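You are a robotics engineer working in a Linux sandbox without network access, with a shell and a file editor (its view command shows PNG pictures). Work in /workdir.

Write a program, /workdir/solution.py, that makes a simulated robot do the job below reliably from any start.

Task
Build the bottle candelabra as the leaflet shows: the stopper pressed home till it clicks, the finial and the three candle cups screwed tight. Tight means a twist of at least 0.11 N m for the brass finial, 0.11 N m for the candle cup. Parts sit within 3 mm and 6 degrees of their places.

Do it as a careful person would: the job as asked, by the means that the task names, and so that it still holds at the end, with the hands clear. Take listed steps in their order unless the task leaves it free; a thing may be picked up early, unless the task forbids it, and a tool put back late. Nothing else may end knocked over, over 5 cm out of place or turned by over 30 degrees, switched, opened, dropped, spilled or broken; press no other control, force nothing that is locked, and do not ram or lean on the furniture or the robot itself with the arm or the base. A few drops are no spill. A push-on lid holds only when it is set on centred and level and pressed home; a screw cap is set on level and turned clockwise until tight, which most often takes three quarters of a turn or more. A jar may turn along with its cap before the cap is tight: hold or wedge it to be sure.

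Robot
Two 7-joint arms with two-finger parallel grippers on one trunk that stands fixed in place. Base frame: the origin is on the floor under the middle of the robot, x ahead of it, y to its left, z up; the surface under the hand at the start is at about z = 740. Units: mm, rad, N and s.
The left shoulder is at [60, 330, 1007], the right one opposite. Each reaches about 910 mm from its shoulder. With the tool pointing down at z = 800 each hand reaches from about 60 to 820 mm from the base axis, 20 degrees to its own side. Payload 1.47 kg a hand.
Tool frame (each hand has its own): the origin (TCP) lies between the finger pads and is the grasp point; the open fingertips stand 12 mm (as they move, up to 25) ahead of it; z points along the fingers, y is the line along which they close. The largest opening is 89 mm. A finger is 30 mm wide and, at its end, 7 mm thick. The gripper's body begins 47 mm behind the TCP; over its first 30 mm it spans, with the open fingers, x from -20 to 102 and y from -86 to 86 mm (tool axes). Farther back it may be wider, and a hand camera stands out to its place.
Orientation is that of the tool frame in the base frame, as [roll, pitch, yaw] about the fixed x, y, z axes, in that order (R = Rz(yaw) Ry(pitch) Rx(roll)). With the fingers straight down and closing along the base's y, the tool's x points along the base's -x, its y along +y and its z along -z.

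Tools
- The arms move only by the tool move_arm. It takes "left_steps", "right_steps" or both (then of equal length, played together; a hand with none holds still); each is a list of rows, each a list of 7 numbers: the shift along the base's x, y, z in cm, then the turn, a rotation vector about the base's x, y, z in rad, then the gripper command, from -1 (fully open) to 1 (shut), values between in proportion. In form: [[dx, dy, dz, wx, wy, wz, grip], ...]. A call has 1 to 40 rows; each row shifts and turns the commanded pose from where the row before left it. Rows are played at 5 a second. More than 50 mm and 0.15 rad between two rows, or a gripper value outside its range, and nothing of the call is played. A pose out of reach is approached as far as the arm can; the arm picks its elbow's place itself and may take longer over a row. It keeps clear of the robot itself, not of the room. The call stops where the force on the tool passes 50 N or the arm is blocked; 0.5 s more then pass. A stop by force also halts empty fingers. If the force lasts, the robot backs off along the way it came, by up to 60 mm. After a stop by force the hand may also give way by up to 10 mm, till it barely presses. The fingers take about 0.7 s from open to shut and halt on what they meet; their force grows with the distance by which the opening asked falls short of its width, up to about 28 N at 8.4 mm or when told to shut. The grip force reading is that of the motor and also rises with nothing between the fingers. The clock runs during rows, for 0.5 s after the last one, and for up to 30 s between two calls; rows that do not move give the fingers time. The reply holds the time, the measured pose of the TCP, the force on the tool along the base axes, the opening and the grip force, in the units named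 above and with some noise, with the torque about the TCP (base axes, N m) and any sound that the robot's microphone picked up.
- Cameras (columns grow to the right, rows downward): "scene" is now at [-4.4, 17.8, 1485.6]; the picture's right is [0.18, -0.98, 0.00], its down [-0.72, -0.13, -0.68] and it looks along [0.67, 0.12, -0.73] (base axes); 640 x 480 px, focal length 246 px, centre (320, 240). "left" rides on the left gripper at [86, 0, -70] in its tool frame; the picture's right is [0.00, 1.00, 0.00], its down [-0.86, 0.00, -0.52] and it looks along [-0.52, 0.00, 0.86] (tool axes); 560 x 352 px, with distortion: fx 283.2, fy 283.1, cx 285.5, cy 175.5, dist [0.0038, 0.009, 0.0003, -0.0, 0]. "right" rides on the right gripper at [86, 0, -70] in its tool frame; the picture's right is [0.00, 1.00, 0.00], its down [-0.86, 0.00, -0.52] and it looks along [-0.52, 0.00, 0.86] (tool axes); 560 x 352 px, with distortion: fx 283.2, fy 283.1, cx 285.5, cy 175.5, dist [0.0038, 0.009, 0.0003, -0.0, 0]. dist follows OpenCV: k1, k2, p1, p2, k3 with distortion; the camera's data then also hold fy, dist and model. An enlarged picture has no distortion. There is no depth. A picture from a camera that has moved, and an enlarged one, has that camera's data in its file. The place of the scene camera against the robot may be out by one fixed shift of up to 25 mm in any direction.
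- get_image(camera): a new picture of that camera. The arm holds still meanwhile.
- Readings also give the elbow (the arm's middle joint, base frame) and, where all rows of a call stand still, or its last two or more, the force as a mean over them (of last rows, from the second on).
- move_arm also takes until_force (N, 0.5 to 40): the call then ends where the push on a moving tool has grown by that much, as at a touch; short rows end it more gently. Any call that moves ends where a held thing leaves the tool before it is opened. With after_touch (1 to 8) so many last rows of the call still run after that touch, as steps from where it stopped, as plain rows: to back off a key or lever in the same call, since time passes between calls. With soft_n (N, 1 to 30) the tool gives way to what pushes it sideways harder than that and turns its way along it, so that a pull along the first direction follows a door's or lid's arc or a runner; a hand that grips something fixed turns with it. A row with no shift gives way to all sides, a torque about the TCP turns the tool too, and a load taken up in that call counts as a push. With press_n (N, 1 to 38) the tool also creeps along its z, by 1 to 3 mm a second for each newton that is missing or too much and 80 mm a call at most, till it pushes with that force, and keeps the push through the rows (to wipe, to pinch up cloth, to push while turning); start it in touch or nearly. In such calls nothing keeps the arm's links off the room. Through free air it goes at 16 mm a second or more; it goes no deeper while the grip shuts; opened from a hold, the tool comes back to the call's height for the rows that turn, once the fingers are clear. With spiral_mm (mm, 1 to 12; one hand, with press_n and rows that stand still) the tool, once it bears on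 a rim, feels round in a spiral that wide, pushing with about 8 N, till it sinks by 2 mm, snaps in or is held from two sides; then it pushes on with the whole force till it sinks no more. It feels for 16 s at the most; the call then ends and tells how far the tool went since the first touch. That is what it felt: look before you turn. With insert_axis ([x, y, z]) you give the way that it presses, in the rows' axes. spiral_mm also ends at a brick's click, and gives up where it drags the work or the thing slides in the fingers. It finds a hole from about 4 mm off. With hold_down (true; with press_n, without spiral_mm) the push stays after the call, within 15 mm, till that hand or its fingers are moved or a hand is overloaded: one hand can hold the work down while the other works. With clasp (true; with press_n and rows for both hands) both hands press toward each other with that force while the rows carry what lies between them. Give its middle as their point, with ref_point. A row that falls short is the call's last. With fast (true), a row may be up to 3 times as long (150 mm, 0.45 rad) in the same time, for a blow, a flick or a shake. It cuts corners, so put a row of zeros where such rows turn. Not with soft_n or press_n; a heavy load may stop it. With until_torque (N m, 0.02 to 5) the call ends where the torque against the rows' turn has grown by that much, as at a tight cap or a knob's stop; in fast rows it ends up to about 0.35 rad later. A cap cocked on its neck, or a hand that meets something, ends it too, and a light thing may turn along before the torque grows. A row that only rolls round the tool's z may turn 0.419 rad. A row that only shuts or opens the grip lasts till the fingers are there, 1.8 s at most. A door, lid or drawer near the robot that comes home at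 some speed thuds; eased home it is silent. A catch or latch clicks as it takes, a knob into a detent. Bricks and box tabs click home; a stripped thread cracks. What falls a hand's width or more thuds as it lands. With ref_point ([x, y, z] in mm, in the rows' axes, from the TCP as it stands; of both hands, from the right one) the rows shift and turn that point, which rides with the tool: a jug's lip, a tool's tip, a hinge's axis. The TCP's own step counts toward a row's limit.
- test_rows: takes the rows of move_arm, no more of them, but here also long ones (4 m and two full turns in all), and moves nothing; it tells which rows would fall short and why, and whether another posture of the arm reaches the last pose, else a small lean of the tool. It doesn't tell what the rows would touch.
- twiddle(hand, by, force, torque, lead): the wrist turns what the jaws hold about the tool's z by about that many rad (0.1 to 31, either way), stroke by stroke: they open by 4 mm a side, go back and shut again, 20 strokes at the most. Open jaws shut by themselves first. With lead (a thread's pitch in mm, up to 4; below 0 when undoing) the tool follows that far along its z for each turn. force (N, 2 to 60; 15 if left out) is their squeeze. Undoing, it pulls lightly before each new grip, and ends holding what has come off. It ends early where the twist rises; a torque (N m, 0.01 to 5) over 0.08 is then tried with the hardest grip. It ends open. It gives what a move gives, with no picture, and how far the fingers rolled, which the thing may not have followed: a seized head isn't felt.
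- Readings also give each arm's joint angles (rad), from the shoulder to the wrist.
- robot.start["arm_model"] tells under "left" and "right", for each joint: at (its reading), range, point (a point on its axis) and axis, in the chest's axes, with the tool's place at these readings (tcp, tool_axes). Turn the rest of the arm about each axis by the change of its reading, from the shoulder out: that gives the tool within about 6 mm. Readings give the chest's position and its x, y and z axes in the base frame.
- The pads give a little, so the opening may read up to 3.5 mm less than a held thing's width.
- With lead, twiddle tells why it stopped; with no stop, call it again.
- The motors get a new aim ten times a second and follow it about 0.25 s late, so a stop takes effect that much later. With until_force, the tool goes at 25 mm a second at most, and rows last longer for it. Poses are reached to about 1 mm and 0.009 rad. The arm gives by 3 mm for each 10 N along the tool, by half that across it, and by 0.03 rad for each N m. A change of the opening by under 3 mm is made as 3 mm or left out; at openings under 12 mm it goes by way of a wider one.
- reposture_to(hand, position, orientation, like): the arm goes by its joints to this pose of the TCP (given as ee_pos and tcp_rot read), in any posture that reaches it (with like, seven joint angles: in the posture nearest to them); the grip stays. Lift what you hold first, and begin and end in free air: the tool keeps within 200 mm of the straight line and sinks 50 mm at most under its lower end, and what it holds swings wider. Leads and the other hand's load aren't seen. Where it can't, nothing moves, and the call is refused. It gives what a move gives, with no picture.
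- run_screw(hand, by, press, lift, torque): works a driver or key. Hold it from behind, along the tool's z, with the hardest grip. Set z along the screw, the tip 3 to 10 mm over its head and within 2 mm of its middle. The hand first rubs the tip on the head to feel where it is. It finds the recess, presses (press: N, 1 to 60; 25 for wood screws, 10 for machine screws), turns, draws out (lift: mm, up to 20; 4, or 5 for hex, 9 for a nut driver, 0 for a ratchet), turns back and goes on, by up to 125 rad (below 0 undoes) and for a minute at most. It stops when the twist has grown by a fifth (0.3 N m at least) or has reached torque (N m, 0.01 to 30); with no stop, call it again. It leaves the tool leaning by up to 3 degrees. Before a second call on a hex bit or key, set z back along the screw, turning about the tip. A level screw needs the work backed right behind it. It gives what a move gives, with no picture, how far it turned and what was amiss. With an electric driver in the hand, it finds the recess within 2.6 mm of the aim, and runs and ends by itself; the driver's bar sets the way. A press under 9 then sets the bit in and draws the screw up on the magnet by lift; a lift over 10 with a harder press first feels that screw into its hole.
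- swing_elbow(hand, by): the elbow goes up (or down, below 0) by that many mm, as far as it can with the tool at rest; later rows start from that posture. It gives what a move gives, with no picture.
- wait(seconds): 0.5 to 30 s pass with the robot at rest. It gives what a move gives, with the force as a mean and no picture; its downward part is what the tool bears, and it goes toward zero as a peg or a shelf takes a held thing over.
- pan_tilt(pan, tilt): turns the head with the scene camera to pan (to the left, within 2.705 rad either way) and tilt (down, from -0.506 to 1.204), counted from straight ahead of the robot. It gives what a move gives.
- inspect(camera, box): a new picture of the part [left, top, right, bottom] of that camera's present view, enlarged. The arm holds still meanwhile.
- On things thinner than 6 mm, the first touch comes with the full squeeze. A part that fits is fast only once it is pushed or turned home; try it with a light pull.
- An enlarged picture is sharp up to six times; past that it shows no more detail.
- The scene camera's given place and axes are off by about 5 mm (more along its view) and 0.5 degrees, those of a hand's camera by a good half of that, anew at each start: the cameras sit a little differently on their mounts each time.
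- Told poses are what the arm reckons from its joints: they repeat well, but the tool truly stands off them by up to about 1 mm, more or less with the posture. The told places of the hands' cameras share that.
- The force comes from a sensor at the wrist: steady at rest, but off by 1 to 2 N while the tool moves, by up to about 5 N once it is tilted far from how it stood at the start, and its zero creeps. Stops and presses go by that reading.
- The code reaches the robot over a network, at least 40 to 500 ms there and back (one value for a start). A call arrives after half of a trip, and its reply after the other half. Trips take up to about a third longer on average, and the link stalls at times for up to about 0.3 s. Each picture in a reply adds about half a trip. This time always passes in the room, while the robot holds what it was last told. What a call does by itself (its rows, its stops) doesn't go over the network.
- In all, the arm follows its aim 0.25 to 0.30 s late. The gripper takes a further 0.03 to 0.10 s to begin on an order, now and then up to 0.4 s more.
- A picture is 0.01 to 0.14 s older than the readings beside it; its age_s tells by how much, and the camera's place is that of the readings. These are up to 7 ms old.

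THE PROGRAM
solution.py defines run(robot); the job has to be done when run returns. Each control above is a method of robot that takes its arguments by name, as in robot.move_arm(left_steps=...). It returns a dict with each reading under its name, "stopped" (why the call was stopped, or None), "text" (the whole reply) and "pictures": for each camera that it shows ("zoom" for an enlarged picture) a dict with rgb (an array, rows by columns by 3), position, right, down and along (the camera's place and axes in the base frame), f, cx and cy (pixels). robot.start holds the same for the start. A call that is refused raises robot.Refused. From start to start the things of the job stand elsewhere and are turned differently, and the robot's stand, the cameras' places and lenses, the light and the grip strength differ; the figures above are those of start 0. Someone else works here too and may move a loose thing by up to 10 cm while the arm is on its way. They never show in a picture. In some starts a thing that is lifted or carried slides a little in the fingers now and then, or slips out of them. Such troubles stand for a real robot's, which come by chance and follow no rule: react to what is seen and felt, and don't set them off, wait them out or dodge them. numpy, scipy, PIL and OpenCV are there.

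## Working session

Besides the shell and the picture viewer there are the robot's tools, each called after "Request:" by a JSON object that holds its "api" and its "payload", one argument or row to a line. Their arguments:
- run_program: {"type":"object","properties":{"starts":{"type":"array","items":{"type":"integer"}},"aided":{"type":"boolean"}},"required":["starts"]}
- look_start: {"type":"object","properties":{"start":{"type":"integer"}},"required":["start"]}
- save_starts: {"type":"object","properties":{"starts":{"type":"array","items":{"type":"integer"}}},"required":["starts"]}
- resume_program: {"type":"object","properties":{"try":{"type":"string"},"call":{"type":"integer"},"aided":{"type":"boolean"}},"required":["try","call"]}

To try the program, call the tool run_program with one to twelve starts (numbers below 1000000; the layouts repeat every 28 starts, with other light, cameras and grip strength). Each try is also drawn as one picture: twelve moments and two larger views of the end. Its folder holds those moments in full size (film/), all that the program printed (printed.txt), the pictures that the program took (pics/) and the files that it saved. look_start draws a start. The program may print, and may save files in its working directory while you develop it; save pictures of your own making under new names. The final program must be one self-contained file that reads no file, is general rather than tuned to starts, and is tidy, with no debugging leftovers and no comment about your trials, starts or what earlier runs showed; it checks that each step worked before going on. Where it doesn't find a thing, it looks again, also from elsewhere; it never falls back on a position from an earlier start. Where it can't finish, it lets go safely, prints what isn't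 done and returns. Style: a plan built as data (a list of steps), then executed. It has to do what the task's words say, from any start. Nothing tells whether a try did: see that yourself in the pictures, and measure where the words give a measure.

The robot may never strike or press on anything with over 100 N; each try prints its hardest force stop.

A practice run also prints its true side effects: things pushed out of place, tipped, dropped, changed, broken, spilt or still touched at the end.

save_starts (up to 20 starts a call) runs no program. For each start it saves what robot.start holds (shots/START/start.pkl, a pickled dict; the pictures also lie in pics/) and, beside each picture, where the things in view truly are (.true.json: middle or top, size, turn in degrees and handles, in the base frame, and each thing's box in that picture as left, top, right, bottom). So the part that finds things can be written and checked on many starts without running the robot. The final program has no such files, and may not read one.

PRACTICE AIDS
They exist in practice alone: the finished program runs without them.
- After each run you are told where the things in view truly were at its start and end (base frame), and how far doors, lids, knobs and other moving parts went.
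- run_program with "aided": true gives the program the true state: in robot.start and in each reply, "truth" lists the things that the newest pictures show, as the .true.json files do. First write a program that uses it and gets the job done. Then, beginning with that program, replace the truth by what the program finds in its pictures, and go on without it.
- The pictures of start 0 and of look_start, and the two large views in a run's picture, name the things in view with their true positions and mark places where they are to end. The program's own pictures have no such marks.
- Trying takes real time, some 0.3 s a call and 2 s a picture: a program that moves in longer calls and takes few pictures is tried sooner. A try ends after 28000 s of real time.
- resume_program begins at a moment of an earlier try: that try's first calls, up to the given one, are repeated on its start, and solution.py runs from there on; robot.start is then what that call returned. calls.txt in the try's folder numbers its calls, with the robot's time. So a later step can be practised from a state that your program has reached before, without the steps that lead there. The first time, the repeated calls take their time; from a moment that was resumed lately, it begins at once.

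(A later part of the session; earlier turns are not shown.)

```bash
cd /workdir && cat src/10_shapes* src/11_parts* src/20_vision* src/22_search*
```

```text
# ---------------------------------------------------------------- the parts' shapes

class Shape:
    """A set of cone rings. A profile runs from the bottom, up the outside, to the inside.

    Its points are (radius, height, drawn); drawn says whether the circle
    there shows as a line even where it isn't part of the contour.
    """

    def __init__(self, *solids):
        rings, corners = [], []
        for profile, origin, axis in solids:
            axis = unit(np.asarray(axis, float))
            points = np.array(profile, float)
            normals = unit(np.diff(points[:, :2], axis=0))[:, ::-1] * [1, -1]
            for (r0, z0, _), (r1, z1, _) in zip(points, points[1:]):
                rings.append([*origin, *axis, r0, z0, r1, z1 if z1 != z0 else z0 + 0.02])
            for point, before, after in zip(points[1:], normals, normals[1:]):
                corners.append([*origin, *axis, *point, *before, *after])
        self.rings, self.corners = np.array(rings), np.array(corners)
        self.core = self.rings[:, :3] + self.rings[:, 3:6] * self.rings[:, [7, 9]].mean(1, keepdims=True)
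        self.core[:, :2] += 0.3 * self.rings[:, [6, 8]].sum(1, keepdims=True) * heading(137 * np.arange(len(rings)))[:, :2]
        which, share = spread_over(np.abs(self.rings[:, 9] - self.rings[:, 7]) / 8)
        which = np.r_[which, np.tile(np.arange(len(rings)), 2)]
        share = np.r_[share[:, 0], np.repeat([0, 1], len(rings))][:, None]
        r, z = np.split((1 - share) * self.rings[which, 6:8] + share * self.rings[which, 8:], 2, axis=1)
        self.hoops = np.unique(np.c_[self.rings[which, :3] + z * self.rings[which, 3:6], self.rings[which, 3:6], r], axis=0)
        self.height = float(self.hoops[:, 2].max())
        self.radius = float((np.hypot(*self.hoops[:, :2].T) + self.hoops[:, 6]).max())

    def outline(self, eye, spacing):
        """Points, tangents and outward normals of the lines that an eye may see."""
        return [np.concatenate(pair) for pair in zip(self.circles(eye, spacing), self.flanks(eye, spacing))]

    def circles(self, eye, spacing):
        which, share = spread_over(np.maximum(2, 2 * np.pi * self.corners[:, 6] / spacing))
        origin, axis, r, z, drawn, before, after = np.split(self.corners[which], [3, 6, 7, 8, 9, 11], axis=1)
        u = unit(np.cross(axis, [0.6, 0.8, 0.0]))
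        out = np.cos(2 * np.pi * share) * u + np.sin(2 * np.pi * share) * np.cross(axis, u)
        points = origin + z * axis + r * out
        before, after = (n[:, :1] * out + n[:, 1:] * axis for n in (before, after))
        facing = [(n * (eye - points)).sum(1) > 0 for n in (before, after)]
        keep = (facing[0] != facing[1]) | (facing[0] & (drawn[:, 0] > 0))
        return points[keep], np.cross(axis, out)[keep], unit(before + after)[keep]

    def flanks(self, eye, spacing):
        origin, axis, r0, z0, r1, z1 = np.split(np.tile(self.rings, (2, 1)), [3, 6, 7, 8, 9], axis=1)
        side = np.repeat([[-1], [1]], len(self.rings), axis=0)
        length = np.hypot(r1 - r0, z1 - z0)
        nr, nz = (z1 - z0) / length, (r0 - r1) / length
        height = ((eye - origin) * axis).sum(1, keepdims=True)
        aside = eye - origin - height * axis
        cosine = (r0 - nz * (height - z0) / nr) / (np.linalg.norm(aside, axis=1, keepdims=True) + 1e-6)
        out = cosine * unit(aside) + side * np.sqrt(np.maximum(1 - cosine ** 2, 0)) * np.cross(axis, unit(aside))
        start, along = origin + z0 * axis + r0 * out, (r1 - r0) * out + (z1 - z0) * axis
        seen = np.linalg.norm(np.cross(along, unit(eye - start)), axis=1) / spacing
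        which, share = spread_over(np.where((nr[:, 0] > 0.05) & (np.abs(cosine[:, 0]) < 1), seen + 0.7, 0))
        return start[which] + share * along[which], unit(along)[which], (nr * out + nz * axis)[which]

    def hides(self, points, eye):
        """For each point: does the shape lie between it and the eye?"""
        origin, axis = self.rings[:, :3], self.rings[:, 3:6]
        r0, z0, r1, z1 = self.rings[:, 6:].T
        slope = (r1 - r0) / (z1 - z0)
        ray = unit(eye - points)
        start = points[:, None] - origin
        z, dz = (start * axis).sum(2), ray @ axis.T
        r, dr = r0 + slope * (z - z0), slope * dz
        a = 1 - dz ** 2 - dr ** 2
        b = (start * ray[:, None]).sum(2) - z * dz - r * dr
        root = b ** 2 - a * ((start ** 2).sum(2) - z ** 2 - r ** 2)
        hit = np.zeros(root.shape, bool)
        for sign in (-1, 1):
            t = (-b + sign * np.sqrt(np.maximum(root, 0))) / np.where(a == 0, 1e-12, a)
            share = (z + t * dz - z0) / (z1 - z0)
            hit |= (root > 0) & (t > 0.1) & (share >= 0) & (share <= 1)
        return hit.any(1)


def spread_over(counts):
    """Indices repeated by their counts, and for each its even share of the way from 0 to 1."""
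    counts = counts.astype(int)
    which = np.repeat(np.arange(len(counts)), counts)
    return which, ((np.arange(len(which)) - (np.cumsum(counts) - counts)[which] + 0.5) / counts[which])[:, None]


def lathe(*profile, at=(0, 0, 0), axis=(0, 0, 1)):
    return profile, at, axis


def bracket_shape():
    solids = [lathe((3.6, 0, 0), (12.6, 0, 1), (12.6, 16, 1), (3.6, 16, 1), (3.6, 0, 0))]
    bends = [(11, 9), (28, 5.2), (44, 4.1), (59, 6.1), (68.5, 13), (ARM, 21)]
    for arm in map(heading, (0, 120, 240)):
        knots = [r * arm + z * UP for r, z in bends]
        for a, b in zip(knots, knots[1:]):
            solids.append(lathe((3.3, 0, 0), (3.3, np.linalg.norm(b - a), 0), at=a, axis=b - a))
        solids.append(lathe(*STUD_PROFILE, at=ARM * arm))
    return Shape(*solids)


ARM = 72.0
STUD_PROFILE = (3.3, 20, 0), (10, 25.5, 0), (10, 28, 1), (2.9, 28, 1), (2.9, 35.6, 0), (2, 37, 1), (0, 37, 0)
STUD = Shape(lathe(*STUD_PROFILE))
FOOT = Shape(lathe((0, 0, 0), (74.8, 0, 1), (74.9, 11.9, 0), (70.5, 16.4, 0), (46.5, 23, 0), (38, 35.1, 1),
                   (31.4, 35.1, 1), (29.6, 33.4, 0), (29.6, 10.4, 1), (0, 10.4, 0)))
BOTTLE = Shape(lathe((0, 0, 0), (26.5, 0, 0), (28.9, 4.4, 0), (29.2, 31.6, 1), (29.3, 45.7, 1), (29.3, 58.1, 1),
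                     (29.4, 74, 1), (28.9, 86.7, 1), (25.8, 96, 0), (21.4, 104, 1), (15, 122.6, 1), (12.3, 133.4, 0),
                     (13.7, 136.3, 0), (13.7, 140.5, 0), (12.1, 143.4, 0), (13.1, 147.2, 0), (11.7, 150, 0),
                     (0, 150, 0)))
STOPPER = Shape(lathe((0, 0, 0), (6.6, 0, 1), (8.2, 3, 0), (8.2, 22, 0), (14.9, 22, 1), (14.9, 32.5, 1), (12.6, 33.8, 0),
                      (2.9, 33.8, 1), (2.9, 54.3, 0), (2, 55.8, 1), (0, 55.8, 0)))
BRACKET = bracket_shape()
FINIAL = Shape(lathe((0, 0, 0), (9.6, 0, 1), (11.1, 1.8, 0), (11, 14.2, 1), (7.9, 16, 0), (5.4, 16.2, 1),
                     (6.5, 22.2, 0), (4.9, 28.2, 0), (0, 32.2, 0)))
PAN = Shape(lathe((3.5, 0, 0), (20.9, 0, 1), (23.9, 3.3, 0), (23.9, 10.8, 1), (22.6, 10.8, 1), (22.6, 4, 0),
                  (19.5, 2.2, 0), (3.5, 2.2, 1), (3.5, 0, 0)))
CUP = Shape(lathe((0, 0, 0), (8.9, 0, 1), (9, 7.6, 0), (12.6, 12.5, 1), (12.6, 30.5, 0), (13.4, 33.4, 1),
                  (10.9, 33.4, 1), (9.8, 31, 0), (9.7, 13.6, 1), (0, 13.6, 0)))
CANDLE = Shape(lathe((0, 0, 0), (8, 0, 1), (9.3, 2, 0), (9.3, 66.4, 1), (4.5, 70.1, 0), (0.7, 70.6, 0),
                     (0.7, 77.2, 1), (0, 77.2, 0)))
FINGER_EDGES = [((-11, -0.15, -0.7), (11, -0.15, -0.7)), ((-15.1, 0, -33), (-15.1, 0, -4)),
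                ((15.1, 7.05, -16), (15.1, 7.05, -3)), ((15, 2.3, -1.3), (15, 6.3, -1.3))]


# ---------------------------------------------------------------- seeing

@dataclass(eq=False)
class Body:
    """A shape at a place: p is the middle of its bottom, R its axes."""
    shape: Shape
    p: np.ndarray
    R: np.ndarray = field(default_factory=lambda: np.eye(3))
    match: float = 0.0

    @property
    def axis(self):
        return self.R[:, 2]

    @property
    def lean(self):
        return float(np.degrees(np.arccos(np.clip(self.R[2, 2], -1, 1))))

    @property
    def yaw(self):
        return float(np.degrees(np.arctan2(self.R[1, 0], self.R[0, 0])))

    @property
    def middle(self):
        return self.at(self.shape.height / 2)

    def at(self, height):
        return self.p + height * self.axis

    def shifted(self, shift):
        return replace(self, p=self.p + shift)

    def turned(self, R, about):
        return replace(self, p=about + R @ (self.p - about), R=R @ self.R)

    def out_of(self, p, R):
        """The body, given in the frame (p, R), in the frame that p and R are given in."""
        return replace(self, p=p + R @ self.p, R=R @ self.R)

    def within(self, p, R):
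        return self.out_of(-p @ R, R.T)

    def discs(self):
        """Rows of x, y, radius, bottom and top that together cover the body."""
        centres, axes, radii = np.split(self.shape.hoops, [3, 6], axis=1)
        centres = self.p + centres @ self.R.T
        rise = radii[:, 0] * np.sqrt(np.maximum(1 - (axes @ self.R[2]) ** 2, 0))
        return np.c_[centres[:, :2], radii, centres[:, 2] - rise, centres[:, 2] + rise]

    @property
    def lowest(self):
        return float(self.discs()[:, 3].min())

    def resting_on(self, height):
        return self.shifted((height - self.lowest) * UP)

    def hides(self, points, eye):
        return self.shape.hides((points - self.p) @ self.R, (eye - self.p) @ self.R)


def distance(body, other):
    return float(np.linalg.norm(body.middle - other.middle))


@dataclass(eq=False)
class Block:
    """A box from low to high in the frame (p, R): a stand-in for a finger."""
    p: np.ndarray
    R: np.ndarray
    low: tuple
    high: tuple

    def hides(self, points, eye):
        start = (points - self.p) @ self.R
        ray = (eye - points) @ self.R + 1e-9
        a, b = (self.low - start) / ray, (self.high - start) / ray
        return np.maximum(np.minimum(a, b).max(1), 0) < np.minimum(np.maximum(a, b).min(1), 1)


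def finger_reach(opening):
    """How far the fingertips stand ahead of the TCP."""
    return float(np.interp(opening, [0, 14, 30, 40, 48, 55, 70, 89], [24.2, 24.8, 24.4, 23.6, 22.8, 21.7, 18, 11.9]))


def finger_blocks(p, R, opening):
    tip, blocks = finger_reach(opening), []
    for half_width, inner, outer, front, back in ((15.7, -0.7, 8, -0.7, 50), (13, 7, 15, 13, 50), (20, 4, 45, 36, 75)):
        for side in (-1, 1):
            low, high = sorted(side * (opening / 2 + y) for y in (inner, outer))
            blocks.append(Block(p, R, (-half_width, low, tip - back), (half_width, high, tip - front)))
    return blocks


def fingertips(opening):
    """The straight edges of both fingertips, in the tool frame."""
    edges = []
    for side in (-1, 1):
        for ends in FINGER_EDGES:
            a, b = (np.array([x, side * (opening / 2 + y), finger_reach(opening) + z]) for x, y, z in ends)
            edges.append(lathe((0.01, 0, 0), (0.01, np.linalg.norm(b - a), 0), (0, 0, 0), at=a, axis=b - a))
    return Shape(*edges)


class View:
    """One undistorted picture, taken from eye; the rows of axes are its right, down and along."""

    def __init__(self, picture, eye, axes, screens=()):
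        self.rgb = cv2.GaussianBlur(np.asarray(picture["rgb"], np.float32), (0, 0), 0.8)
        self.channels = np.dstack([self.rgb, 200 * np.ptp(self.rgb, axis=2) / (self.rgb.max(2) + 30)])
        self.f, self.centre = float(picture["f"]), np.array([picture["cx"], picture["cy"]]) - 0.5
        self.eye, self.axes, self.screens = eye, axes, list(screens)

    def project(self, points):
        local = (points - self.eye) @ self.axes.T
        return self.centre + self.f * local[..., :2] / np.maximum(local[..., 2:], 1.0)

    def inside(self, pixels, margin=0):
        rows, columns = self.rgb.shape[:2]
        return ((pixels >= margin) & (pixels <= np.array([columns, rows]) - 1 - margin)).all(-1)

    def ground_point(self, height):
        """Where the ray through the middle of the picture comes down to that height."""
        ray = np.r_[(np.array(self.rgb.shape[1::-1]) / 2 - self.centre) / self.f, 1] @ self.axes
        return self.eye + ray * (height - self.eye[2]) / ray[2]

    def pixel_size(self, point):
        return max(float((point - self.eye) @ self.axes[2]), 1.0) / self.f

    def lines(self, body, others=(), spacing=4.0, whole=False):
        """The body's edge points (in its own frame) and their normals in the picture.

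        They are those in sight, or with whole all that the body doesn't hide itself.
        """
        own, tangents, normals = body.shape.outline((self.eye - body.p) @ body.R,
                                                    spacing * self.pixel_size(body.middle))
        points = body.p + own @ body.R.T
        pixels = self.project(points)
        keep = np.flatnonzero(self.inside(pixels, 3) | whole)
        lifted = points + 0.25 * normals @ body.R.T
        for screen in [body] if whole else [body, *others, *self.screens]:
            keep = keep[~screen.hides(lifted[keep], self.eye)]
        along = unit(self.project(points[keep] + 0.1 * tangents[keep] @ body.R.T) - pixels[keep])
        return own[keep], along[:, ::-1] * [1, -1]

    def edge_offsets(self, pixels, normals, reach):
        """How far along each normal the best edge within reach lies, and how clear it is (0 to 1)."""
        steps = np.arange(-reach - 1, reach + 1.01, 0.5)
        line = pixels[:, None] + steps[:, None] * normals[:, None]
        along = normals[:, None, ::-1] * [1, -1]
        colour = sum(sample(self.channels, line + k * along) for k in (-1.5, 0, 1.5)) / 3
        slope = np.linalg.norm(colour[:, 2:] - colour[:, :-2], axis=2)
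        left, middle, right = slope[:, :-2], slope[:, 1:-1], slope[:, 2:]
        clear = ((middle > left) & (middle >= right)) * middle ** 2 / (middle ** 2 + FAINT_EDGE ** 2)
        merit = clear * middle ** 0.3 * np.exp(-0.5 * (steps[2:-2] / (0.7 * reach)) ** 2)
        best = np.arange(len(pixels)), merit.argmax(1)
        bend = np.minimum(left[best] - 2 * middle[best] + right[best], -1e-6)
        shift = np.clip(0.25 * (left[best] - right[best]) / bend, -0.25, 0.25)
        return steps[2:-2][best[1]] + shift, clear[best]


FAINT_EDGE = 4.0


def sample(image, pixels, border=cv2.BORDER_REPLICATE):
    pixels = pixels.astype(np.float32)
    return cv2.remap(image, pixels[..., 0], pixels[..., 1], cv2.INTER_LINEAR, borderMode=border)


def fit(view, body, slack, others=(), start=1.5):
    """The body, moved till its edges lie on those of the view; its match is the share of them that was found.

    slack tells how far it may be off: sideways, in height, in lean and in yaw.
    The edges are first sought within start, then nearer and nearer.
    """
    side, height, lean, yaw = slack
    spread = np.array([side, side, height, *np.radians([lean, lean, yaw])])
    size = view.pixel_size(body.middle)
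    widest = float(np.clip(start / size, 2.5, 30))
    moved = np.zeros(6)
    for reach in np.round(2 * np.geomspace(widest, 1.8, 5 + int(widest / 5))) / 2:
        own, normals = view.lines(body, others)
        if len(own) < 8:
            return replace(body, match=0.0)
        arms = own @ body.R.T
        local = (body.p + arms - view.eye) @ view.axes.T
        offsets, clear = view.edge_offsets(view.project(body.p + arms), normals, reach)
        by_shift = np.c_[normals, -(normals * local[:, :2]).sum(1) / local[:, 2]] * view.f / local[:, 2:] @ view.axes
        matrix = np.c_[by_shift, np.cross(arms - body.shape.height / 2 * body.axis, by_shift)]
        noise = np.hypot(0.4, 0.08 / size) * np.sqrt(max(len(own), 20) / 20)
        step = np.zeros(6)
        for width in (0.6 * reach, 0.4 * reach, 0.3 * reach):
            weighted = matrix.T * clear / (1 + ((offsets - matrix @ step) / width) ** 2) ** 2 / noise ** 2
            step = np.linalg.solve(weighted @ matrix + np.diag(spread ** -2.0), weighted @ offsets - moved / spread ** 2)
        moved += step
        hits = (np.abs(offsets - matrix @ step) < 1.0) & (clear > 0.4)
        body = body.turned(Rotation.from_rotvec(step[3:]).as_matrix(), body.middle).shifted(step[:3])
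    return replace(body, match=float(hits.sum() / max(len(hits), 25)))


def best_fit(view, body, slack, others=(), start=1.5):
    """Like fit, but from several places round about: rims have double edges that one start may mix up."""
    best = fit(view, body, slack, others, start)
    for shift in start * 0.7 * np.r_[heading(np.arange(0, 360, 60)), [UP, -UP]]:
        if best.match > 0.92:
            break
        other = fit(view, body.shifted(shift * [1, 1, min(slack[1], 1)]), slack, others, start)
        if other.match > best.match + 0.03:
            best = other
    return best


def edge_field(view, blur):
    """Per pixel, the direction of the edges nearby, as the cosine and sine of twice their normal's angle."""
    smooth = cv2.GaussianBlur(view.channels, (0, 0), max(0.3, blur / 2.5))
    gx, gy = (cv2.Sobel(smooth, -1, *order, scale=max(1.4, blur) / 8) for order in ((1, 0), (0, 1)))
    xx, yy, xy = ((a * b).sum(2) for a, b in ((gx, gx), (gy, gy), (gx, gy)))
    directions = np.dstack([xx - yy, 2 * xy]) / (xx + yy + (2.5 * FAINT_EDGE) ** 2)[..., None]
    return cv2.GaussianBlur(directions, (0, 0), max(0.6, blur / 2.5))


def colour_mask(view, colour):
    hsv = cv2.cvtColor(view.rgb / 255, cv2.COLOR_RGB2HSV)
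    hsv[..., 0] = wrap(hsv[..., 0])
    return ((hsv >= colour[0]) & (hsv <= colour[1])).all(2).astype(np.float32)


def search(view, poses, colour, centre, radius, count):
    """The likeliest places within radius of centre for any of these bodies, each kept at its height and turn."""
    centre = np.array([*centre[:2], poses[0].middle[2]])
    step = float(np.clip(poses[0].shape.radius / 9, 1.6, 3.5))
    size = float(np.clip(view.pixel_size(centre), 0.15, 1.5))
    directions, mask = edge_field(view, step / size), colour_mask(view, colour)
    half = int(min(radius, 0.15 * view.f * size, 40 * step) / step) + 1
    offsets = step * np.mgrid[-half:half + 1, -half:half + 1, :1].reshape(3, -1).T
    pitch = (2 * half + 1) * step
    rings = int(radius / pitch + 0.5)
    found = []
    for tile in centre + pitch * np.mgrid[-rings:rings + 1, -rings:rings + 1, :1].reshape(3, -1).T:
        grid = tile + offsets
        grid = grid[view.inside(view.project(grid)) & (np.linalg.norm(grid - centre, axis=1) < radius)]
        for screen in view.screens:
            grid = grid[~screen.hides(grid, view.eye)]
        for pose in poses if len(grid) else ():
            shifts = (grid - pose.middle) * [1, 1, 0]
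            core = pose.p + pose.shape.core @ pose.R.T
            shares = sample(mask, view.project(core + shifts[:, None]), cv2.BORDER_CONSTANT).mean(1)
            shifts, shares = shifts[shares > 0.35], shares[shares > 0.35]
            if not len(shifts):
                continue
            body = replace(pose, p=pose.p + shifts.mean(0))
            own, normals = view.lines(body, spacing=max(4.0, 2 * step / size), whole=True)
            twice = np.c_[normals[:, 0] ** 2 - normals[:, 1] ** 2, 2 * normals[:, 0] * normals[:, 1]]
            pixels = view.project(pose.p + own @ pose.R.T + shifts[:, None])
            scores = (sample(directions, pixels, cv2.BORDER_CONSTANT) * twice).sum(2).mean(1) * np.sqrt(shares)
            for _ in range(3):
                best = scores.argmax()
                found.append(replace(pose, p=pose.p + shifts[best], match=float(scores[best])))
                scores[np.linalg.norm(shifts - shifts[best], axis=1) < 6 * step] = -1
    return apart([body for body in found if body.match > 0.12], 5 * step)[:count]


def apart(bodies, gap):
    """The bodies, best match first, without those that lie within gap of a better one."""
    kept = []
    for body in sorted(bodies, key=lambda b: -b.match):
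        if all(np.linalg.norm(level(body.middle - other.middle)) > gap for other in kept):
            kept.append(body)
    return kept
```

```bash
cd /workdir && cat dev/harness.py dev/build.py; ls runs | tail -8; ls runs/023_start0; wc runs/023_start0/log.txt
```

```text
# ================================================================ DEV HARNESS
import pickle as _pk, os as _os, time as _time, traceback as _tb, json as _json
np.set_printoptions(precision=1, suppress=True, linewidth=250)
_real_run = run
_D = dict(n=0, looks=0, truth=[], t=0.0, job=None)
_NAMES = {v: k for k, v in dict(FOOT=FOOT, BOTTLE=BOTTLE, STOPPER=STOPPER, BRACKET=BRACKET, FINIAL=FINIAL, PAN=PAN, CUP=CUP, CANDLE=CANDLE, STUD=STUD).items()}
_TN = dict(FOOT='foot', BOTTLE='banded bottle', STOPPER='stopper', BRACKET='bracket', FINIAL='finial', PAN='drip pan', CUP='cup', CANDLE='red candle', STUD='bracket')
DEV = dict(stop_after=None, resume=None, save=True)
def _log(*a):
    with open('log.txt', 'a') as f: print(*a, file=f)
def _f(v, d=1): return '[' + ' '.join(f'{x:.{d}f}' for x in v) + ']'
def _dump(b): return b and (_NAMES.get(b.shape), b.p, b.R, b.match)
def _undump(t): return t and Body(globals()[t[0]], *t[1:])
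def _true(body):
    nm = _NAMES.get(body.shape); c = [x for x in _D['truth'] if _TN[nm] in x['name']]
    if not c: return ''
    x = min(c, key=lambda x: np.linalg.norm(np.array(x['centre']) - body.middle)); p = np.array(x['centre'], float)
    if nm in ('BRACKET', 'STUD'):
        p = p - 18 * heading(x['yaw'] + 90)
        if nm == 'STUD': p = min((p + ARM * heading(x['yaw'] + 90 + 120 * k) for k in range(3)), key=lambda q: np.linalg.norm(q - body.middle))
    return f" | true {_f(p[:2], 0)} z{_f(x['foot_top_z'], 0)} yaw {x.get('yaw')} tilt {x.get('tilt')}"
class _Proxy:
    def __init__(s, r): s.r = r; s.start = r.start; s.Refused = r.Refused
    def __getattr__(s, name):
        def call(**k):
            try: r = getattr(s.r, name)(**k)
            except s.r.Refused as e: _log('REFUSED', name, e, str(k)[:600]); raise
            _D['n'] += 1; _D['t'] = r.get('time', _D['t']); _D['last'] = r
            if r.get('truth'): _D['truth'] = r['truth']
            if name == 'move_arm':
                h = 'left' if 'left_steps' in k else 'right'; hand = _D['job'].hands[h]; rows = k[h + '_steps']
                p = np.array(r[h + '_ee_pos']); R = Rotation.from_euler('xyz', r[h + '_tcp_rot']).as_matrix()
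                extra = [l[:120] for l in r['text'].split('\n') if not l.startswith(('left', 'right', 'chest', 'head', 'time', 'stopped'))]
                who = [f.name for f in _tb.extract_stack()[:-1] if f.name not in ('play', 'move', 'call', 'lift', 'open', 'wrapped')][-1]
                _log(f"#{_D['n']} [{_D['t']:.0f}] {who} {h[0]}{len(rows)} p={_f(p)} e={_f(p - hand.aim.p)} az={np.degrees(np.arctan2(R[0,1],-R[1,1])):.1f} t={np.degrees(np.arctan2(R[2,0],-R[2,2])):.1f}",
                     f"F={_f(r[h+'_ft_force'])} T={_f(r[h+'_torque'],2)} w={r[h+'_width']}", (r['stopped'] or '')[11:90], *extra, _true(hand.held.out_of(p, R)) if hand.held else '')
            return r
        return call
_locate0 = Bench.locate
def _locate(s, hand, guess, slack, reach=4.0, least=SURE, variants=()):
    b = _locate0(s, hand, guess, slack, reach, 0.0, variants); _D['looks'] += 1; k = _D['looks']
    who = _tb.extract_stack()[-2].name; tool = b.within(*hand.frame)
    _log(f"   L{k} {who} {_NAMES[b.shape]} m={b.match:.2f}{' FAIL' * (b.match < least)} p={_f(b.p)} d={_f(b.p - guess.p)} lean={b.lean:.1f} yaw={b.yaw:.1f} tool={_f(tool.p)}{_true(b)}")
    if DEV['save']:
        pic = hand.readings['pictures']['zoom']; _os.makedirs('L', exist_ok=True)
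        cv2.imwrite(f'L/{k}.png', np.asarray(pic['rgb'])[..., ::-1])
        _pk.dump(dict(f=pic['f'], cx=pic['cx'], cy=pic['cy'], frame=hand.frame, width=hand.width, camera=hand.camera, side=hand.side, who=who, guess=_dump(guess), fit=_dump(b), slack=slack, reach=reach,
                      others=[_dump(o) for o in s.bodies(but=guess) if not (guess.shape is STUD and o.shape is BRACKET)] + ([_dump(hand.load)] if hand.held and hand.held.shape is not guess.shape else []), truth=_D['truth']), open(f'L/{k}.pkl', 'wb'))
    return b if b.match >= least else None
Bench.locate = _locate
_view0 = Hand.view
def _view(s, box, with_fingers=True):
    v = _view0(s, box, with_fingers)
    if any(box is b for b in LOOKOUT_BOXES):
        k = _D['S'] = _D.get('S', 0) + 1; pic = s.readings['pictures']['zoom']; _os.makedirs('L', exist_ok=True)
        if s.robot.start.get('truth') and box is LOOKOUT_BOXES[-1] and k <= 4: s.robot.get_image(camera=s.side)
        cv2.imwrite(f'L/S{k}.png', np.asarray(pic['rgb'])[..., ::-1])
        _pk.dump(dict(f=pic['f'], cx=pic['cx'], cy=pic['cy'], frame=s.frame, width=s.width, camera=s.camera, side=s.side, truth=_D['truth'], built=[_dump(_D['job'].body(n)) for n in _D['job'].built], names=list(_D['job'].built)), open(f'L/S{k}.pkl', 'wb'))
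    return v
Hand.view = _view
_survey0 = Bench.survey
def _survey(s):
    t = _time.process_time(); _survey0(s)
    _log(f"   SURVEY (S{_D.get('S')}) cpu {_time.process_time() - t:.0f}")
    for b in s.loose: _log(f"      {_NAMES[b.shape]} m={b.match:.2f} p={_f(b.p)} lean={b.lean:.0f} yaw={b.yaw:.0f}{_true(b)}")
Bench.survey = _survey
PLAN[1] = (PLAN[1][0], _survey)
_mi = Mishap.__init__
def _mishap(s, *a): _log('   MISHAP', *a); _mi(s, *a)
Mishap.__init__ = _mishap
def _state(job):
    return dict(loose=[_dump(b) for b in job.loose], built=list(job.built), anchors={k: _dump(b) for k, b in job.anchors.items()}, steadier=job.steadier and job.steadier.side, spots=getattr(job, 'spots', None), stale=job.stale,
                hands={k: dict(camera=h.camera, opening=h.opening, held=_dump(h.held), aim=(h.aim.p, h.aim.azimuth, h.aim.tilt), sent=h.sent) for k, h in job.hands.items()}, n=_D['n'])
def _restore(job, st):
    job.loose = [_undump(t) for t in st['loose']]; job.built = st['built']; job.anchors = {k: _undump(t) for k, t in st['anchors'].items()}; job.steadier = job.hands.get(st['steadier']); job.spots = st['spots']; job.stale = st['stale']; _D['n'] = st['n']
    for k, h in job.hands.items():
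        x = st['hands'][k]; h.camera, h.opening, h.held, h.aim, h.sent = x['camera'], x['opening'], _undump(x['held']), Pose(*x['aim']), x['sent']
_carry0 = carry_out
def carry_out(job, words, *rest):
    _D['job'] = job; k = [s[0] for s in PLAN].index(words)
    if DEV['resume']:
        path, first = DEV['resume']
        if k < first: return True
        if k == first: _restore(job, _pk.load(open(f'{path}/L/state{k}.pkl', 'rb')))
    _os.makedirs('L', exist_ok=True); _pk.dump(_state(job), open(f'L/state{k}.pkl', 'wb'))
    _log(f"== {k} {words} (call {_D['n']}, t {_D['t']:.0f})")
    if DEV.get('hook'): DEV['hook'](job, k)
    ok = _carry0(job, words, *rest)
    if k == DEV['stop_after']: raise SystemExit
    return ok
def run(robot):
    open('log.txt', 'w').close()
    try: _real_run(_Proxy(robot))
    except SystemExit: pass
    except Exception: _log(_tb.format_exc()); print(_tb.format_exc()[-600:])
import glob,sys
src=''.join(open(f).read() for f in sorted(glob.glob('/workdir/src/*.py')))
if len(sys.argv)>1:
    src+=open('/workdir/dev/harness.py').read()
    for a in sys.argv[2:]: src+='\n'+(open(a).read() if a.endswith('.py') else a)+'\n'
open('/workdir/solution.py','w').write(src)
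022_start6
022_start7
022_start8
022_start9
023_start0
023_start2
023_start3
023_start4
L
calls.txt
film
film.png
log.txt
pics
printed.txt
solution.py
  190  3865 23599 runs/023_start0/log.txt
```

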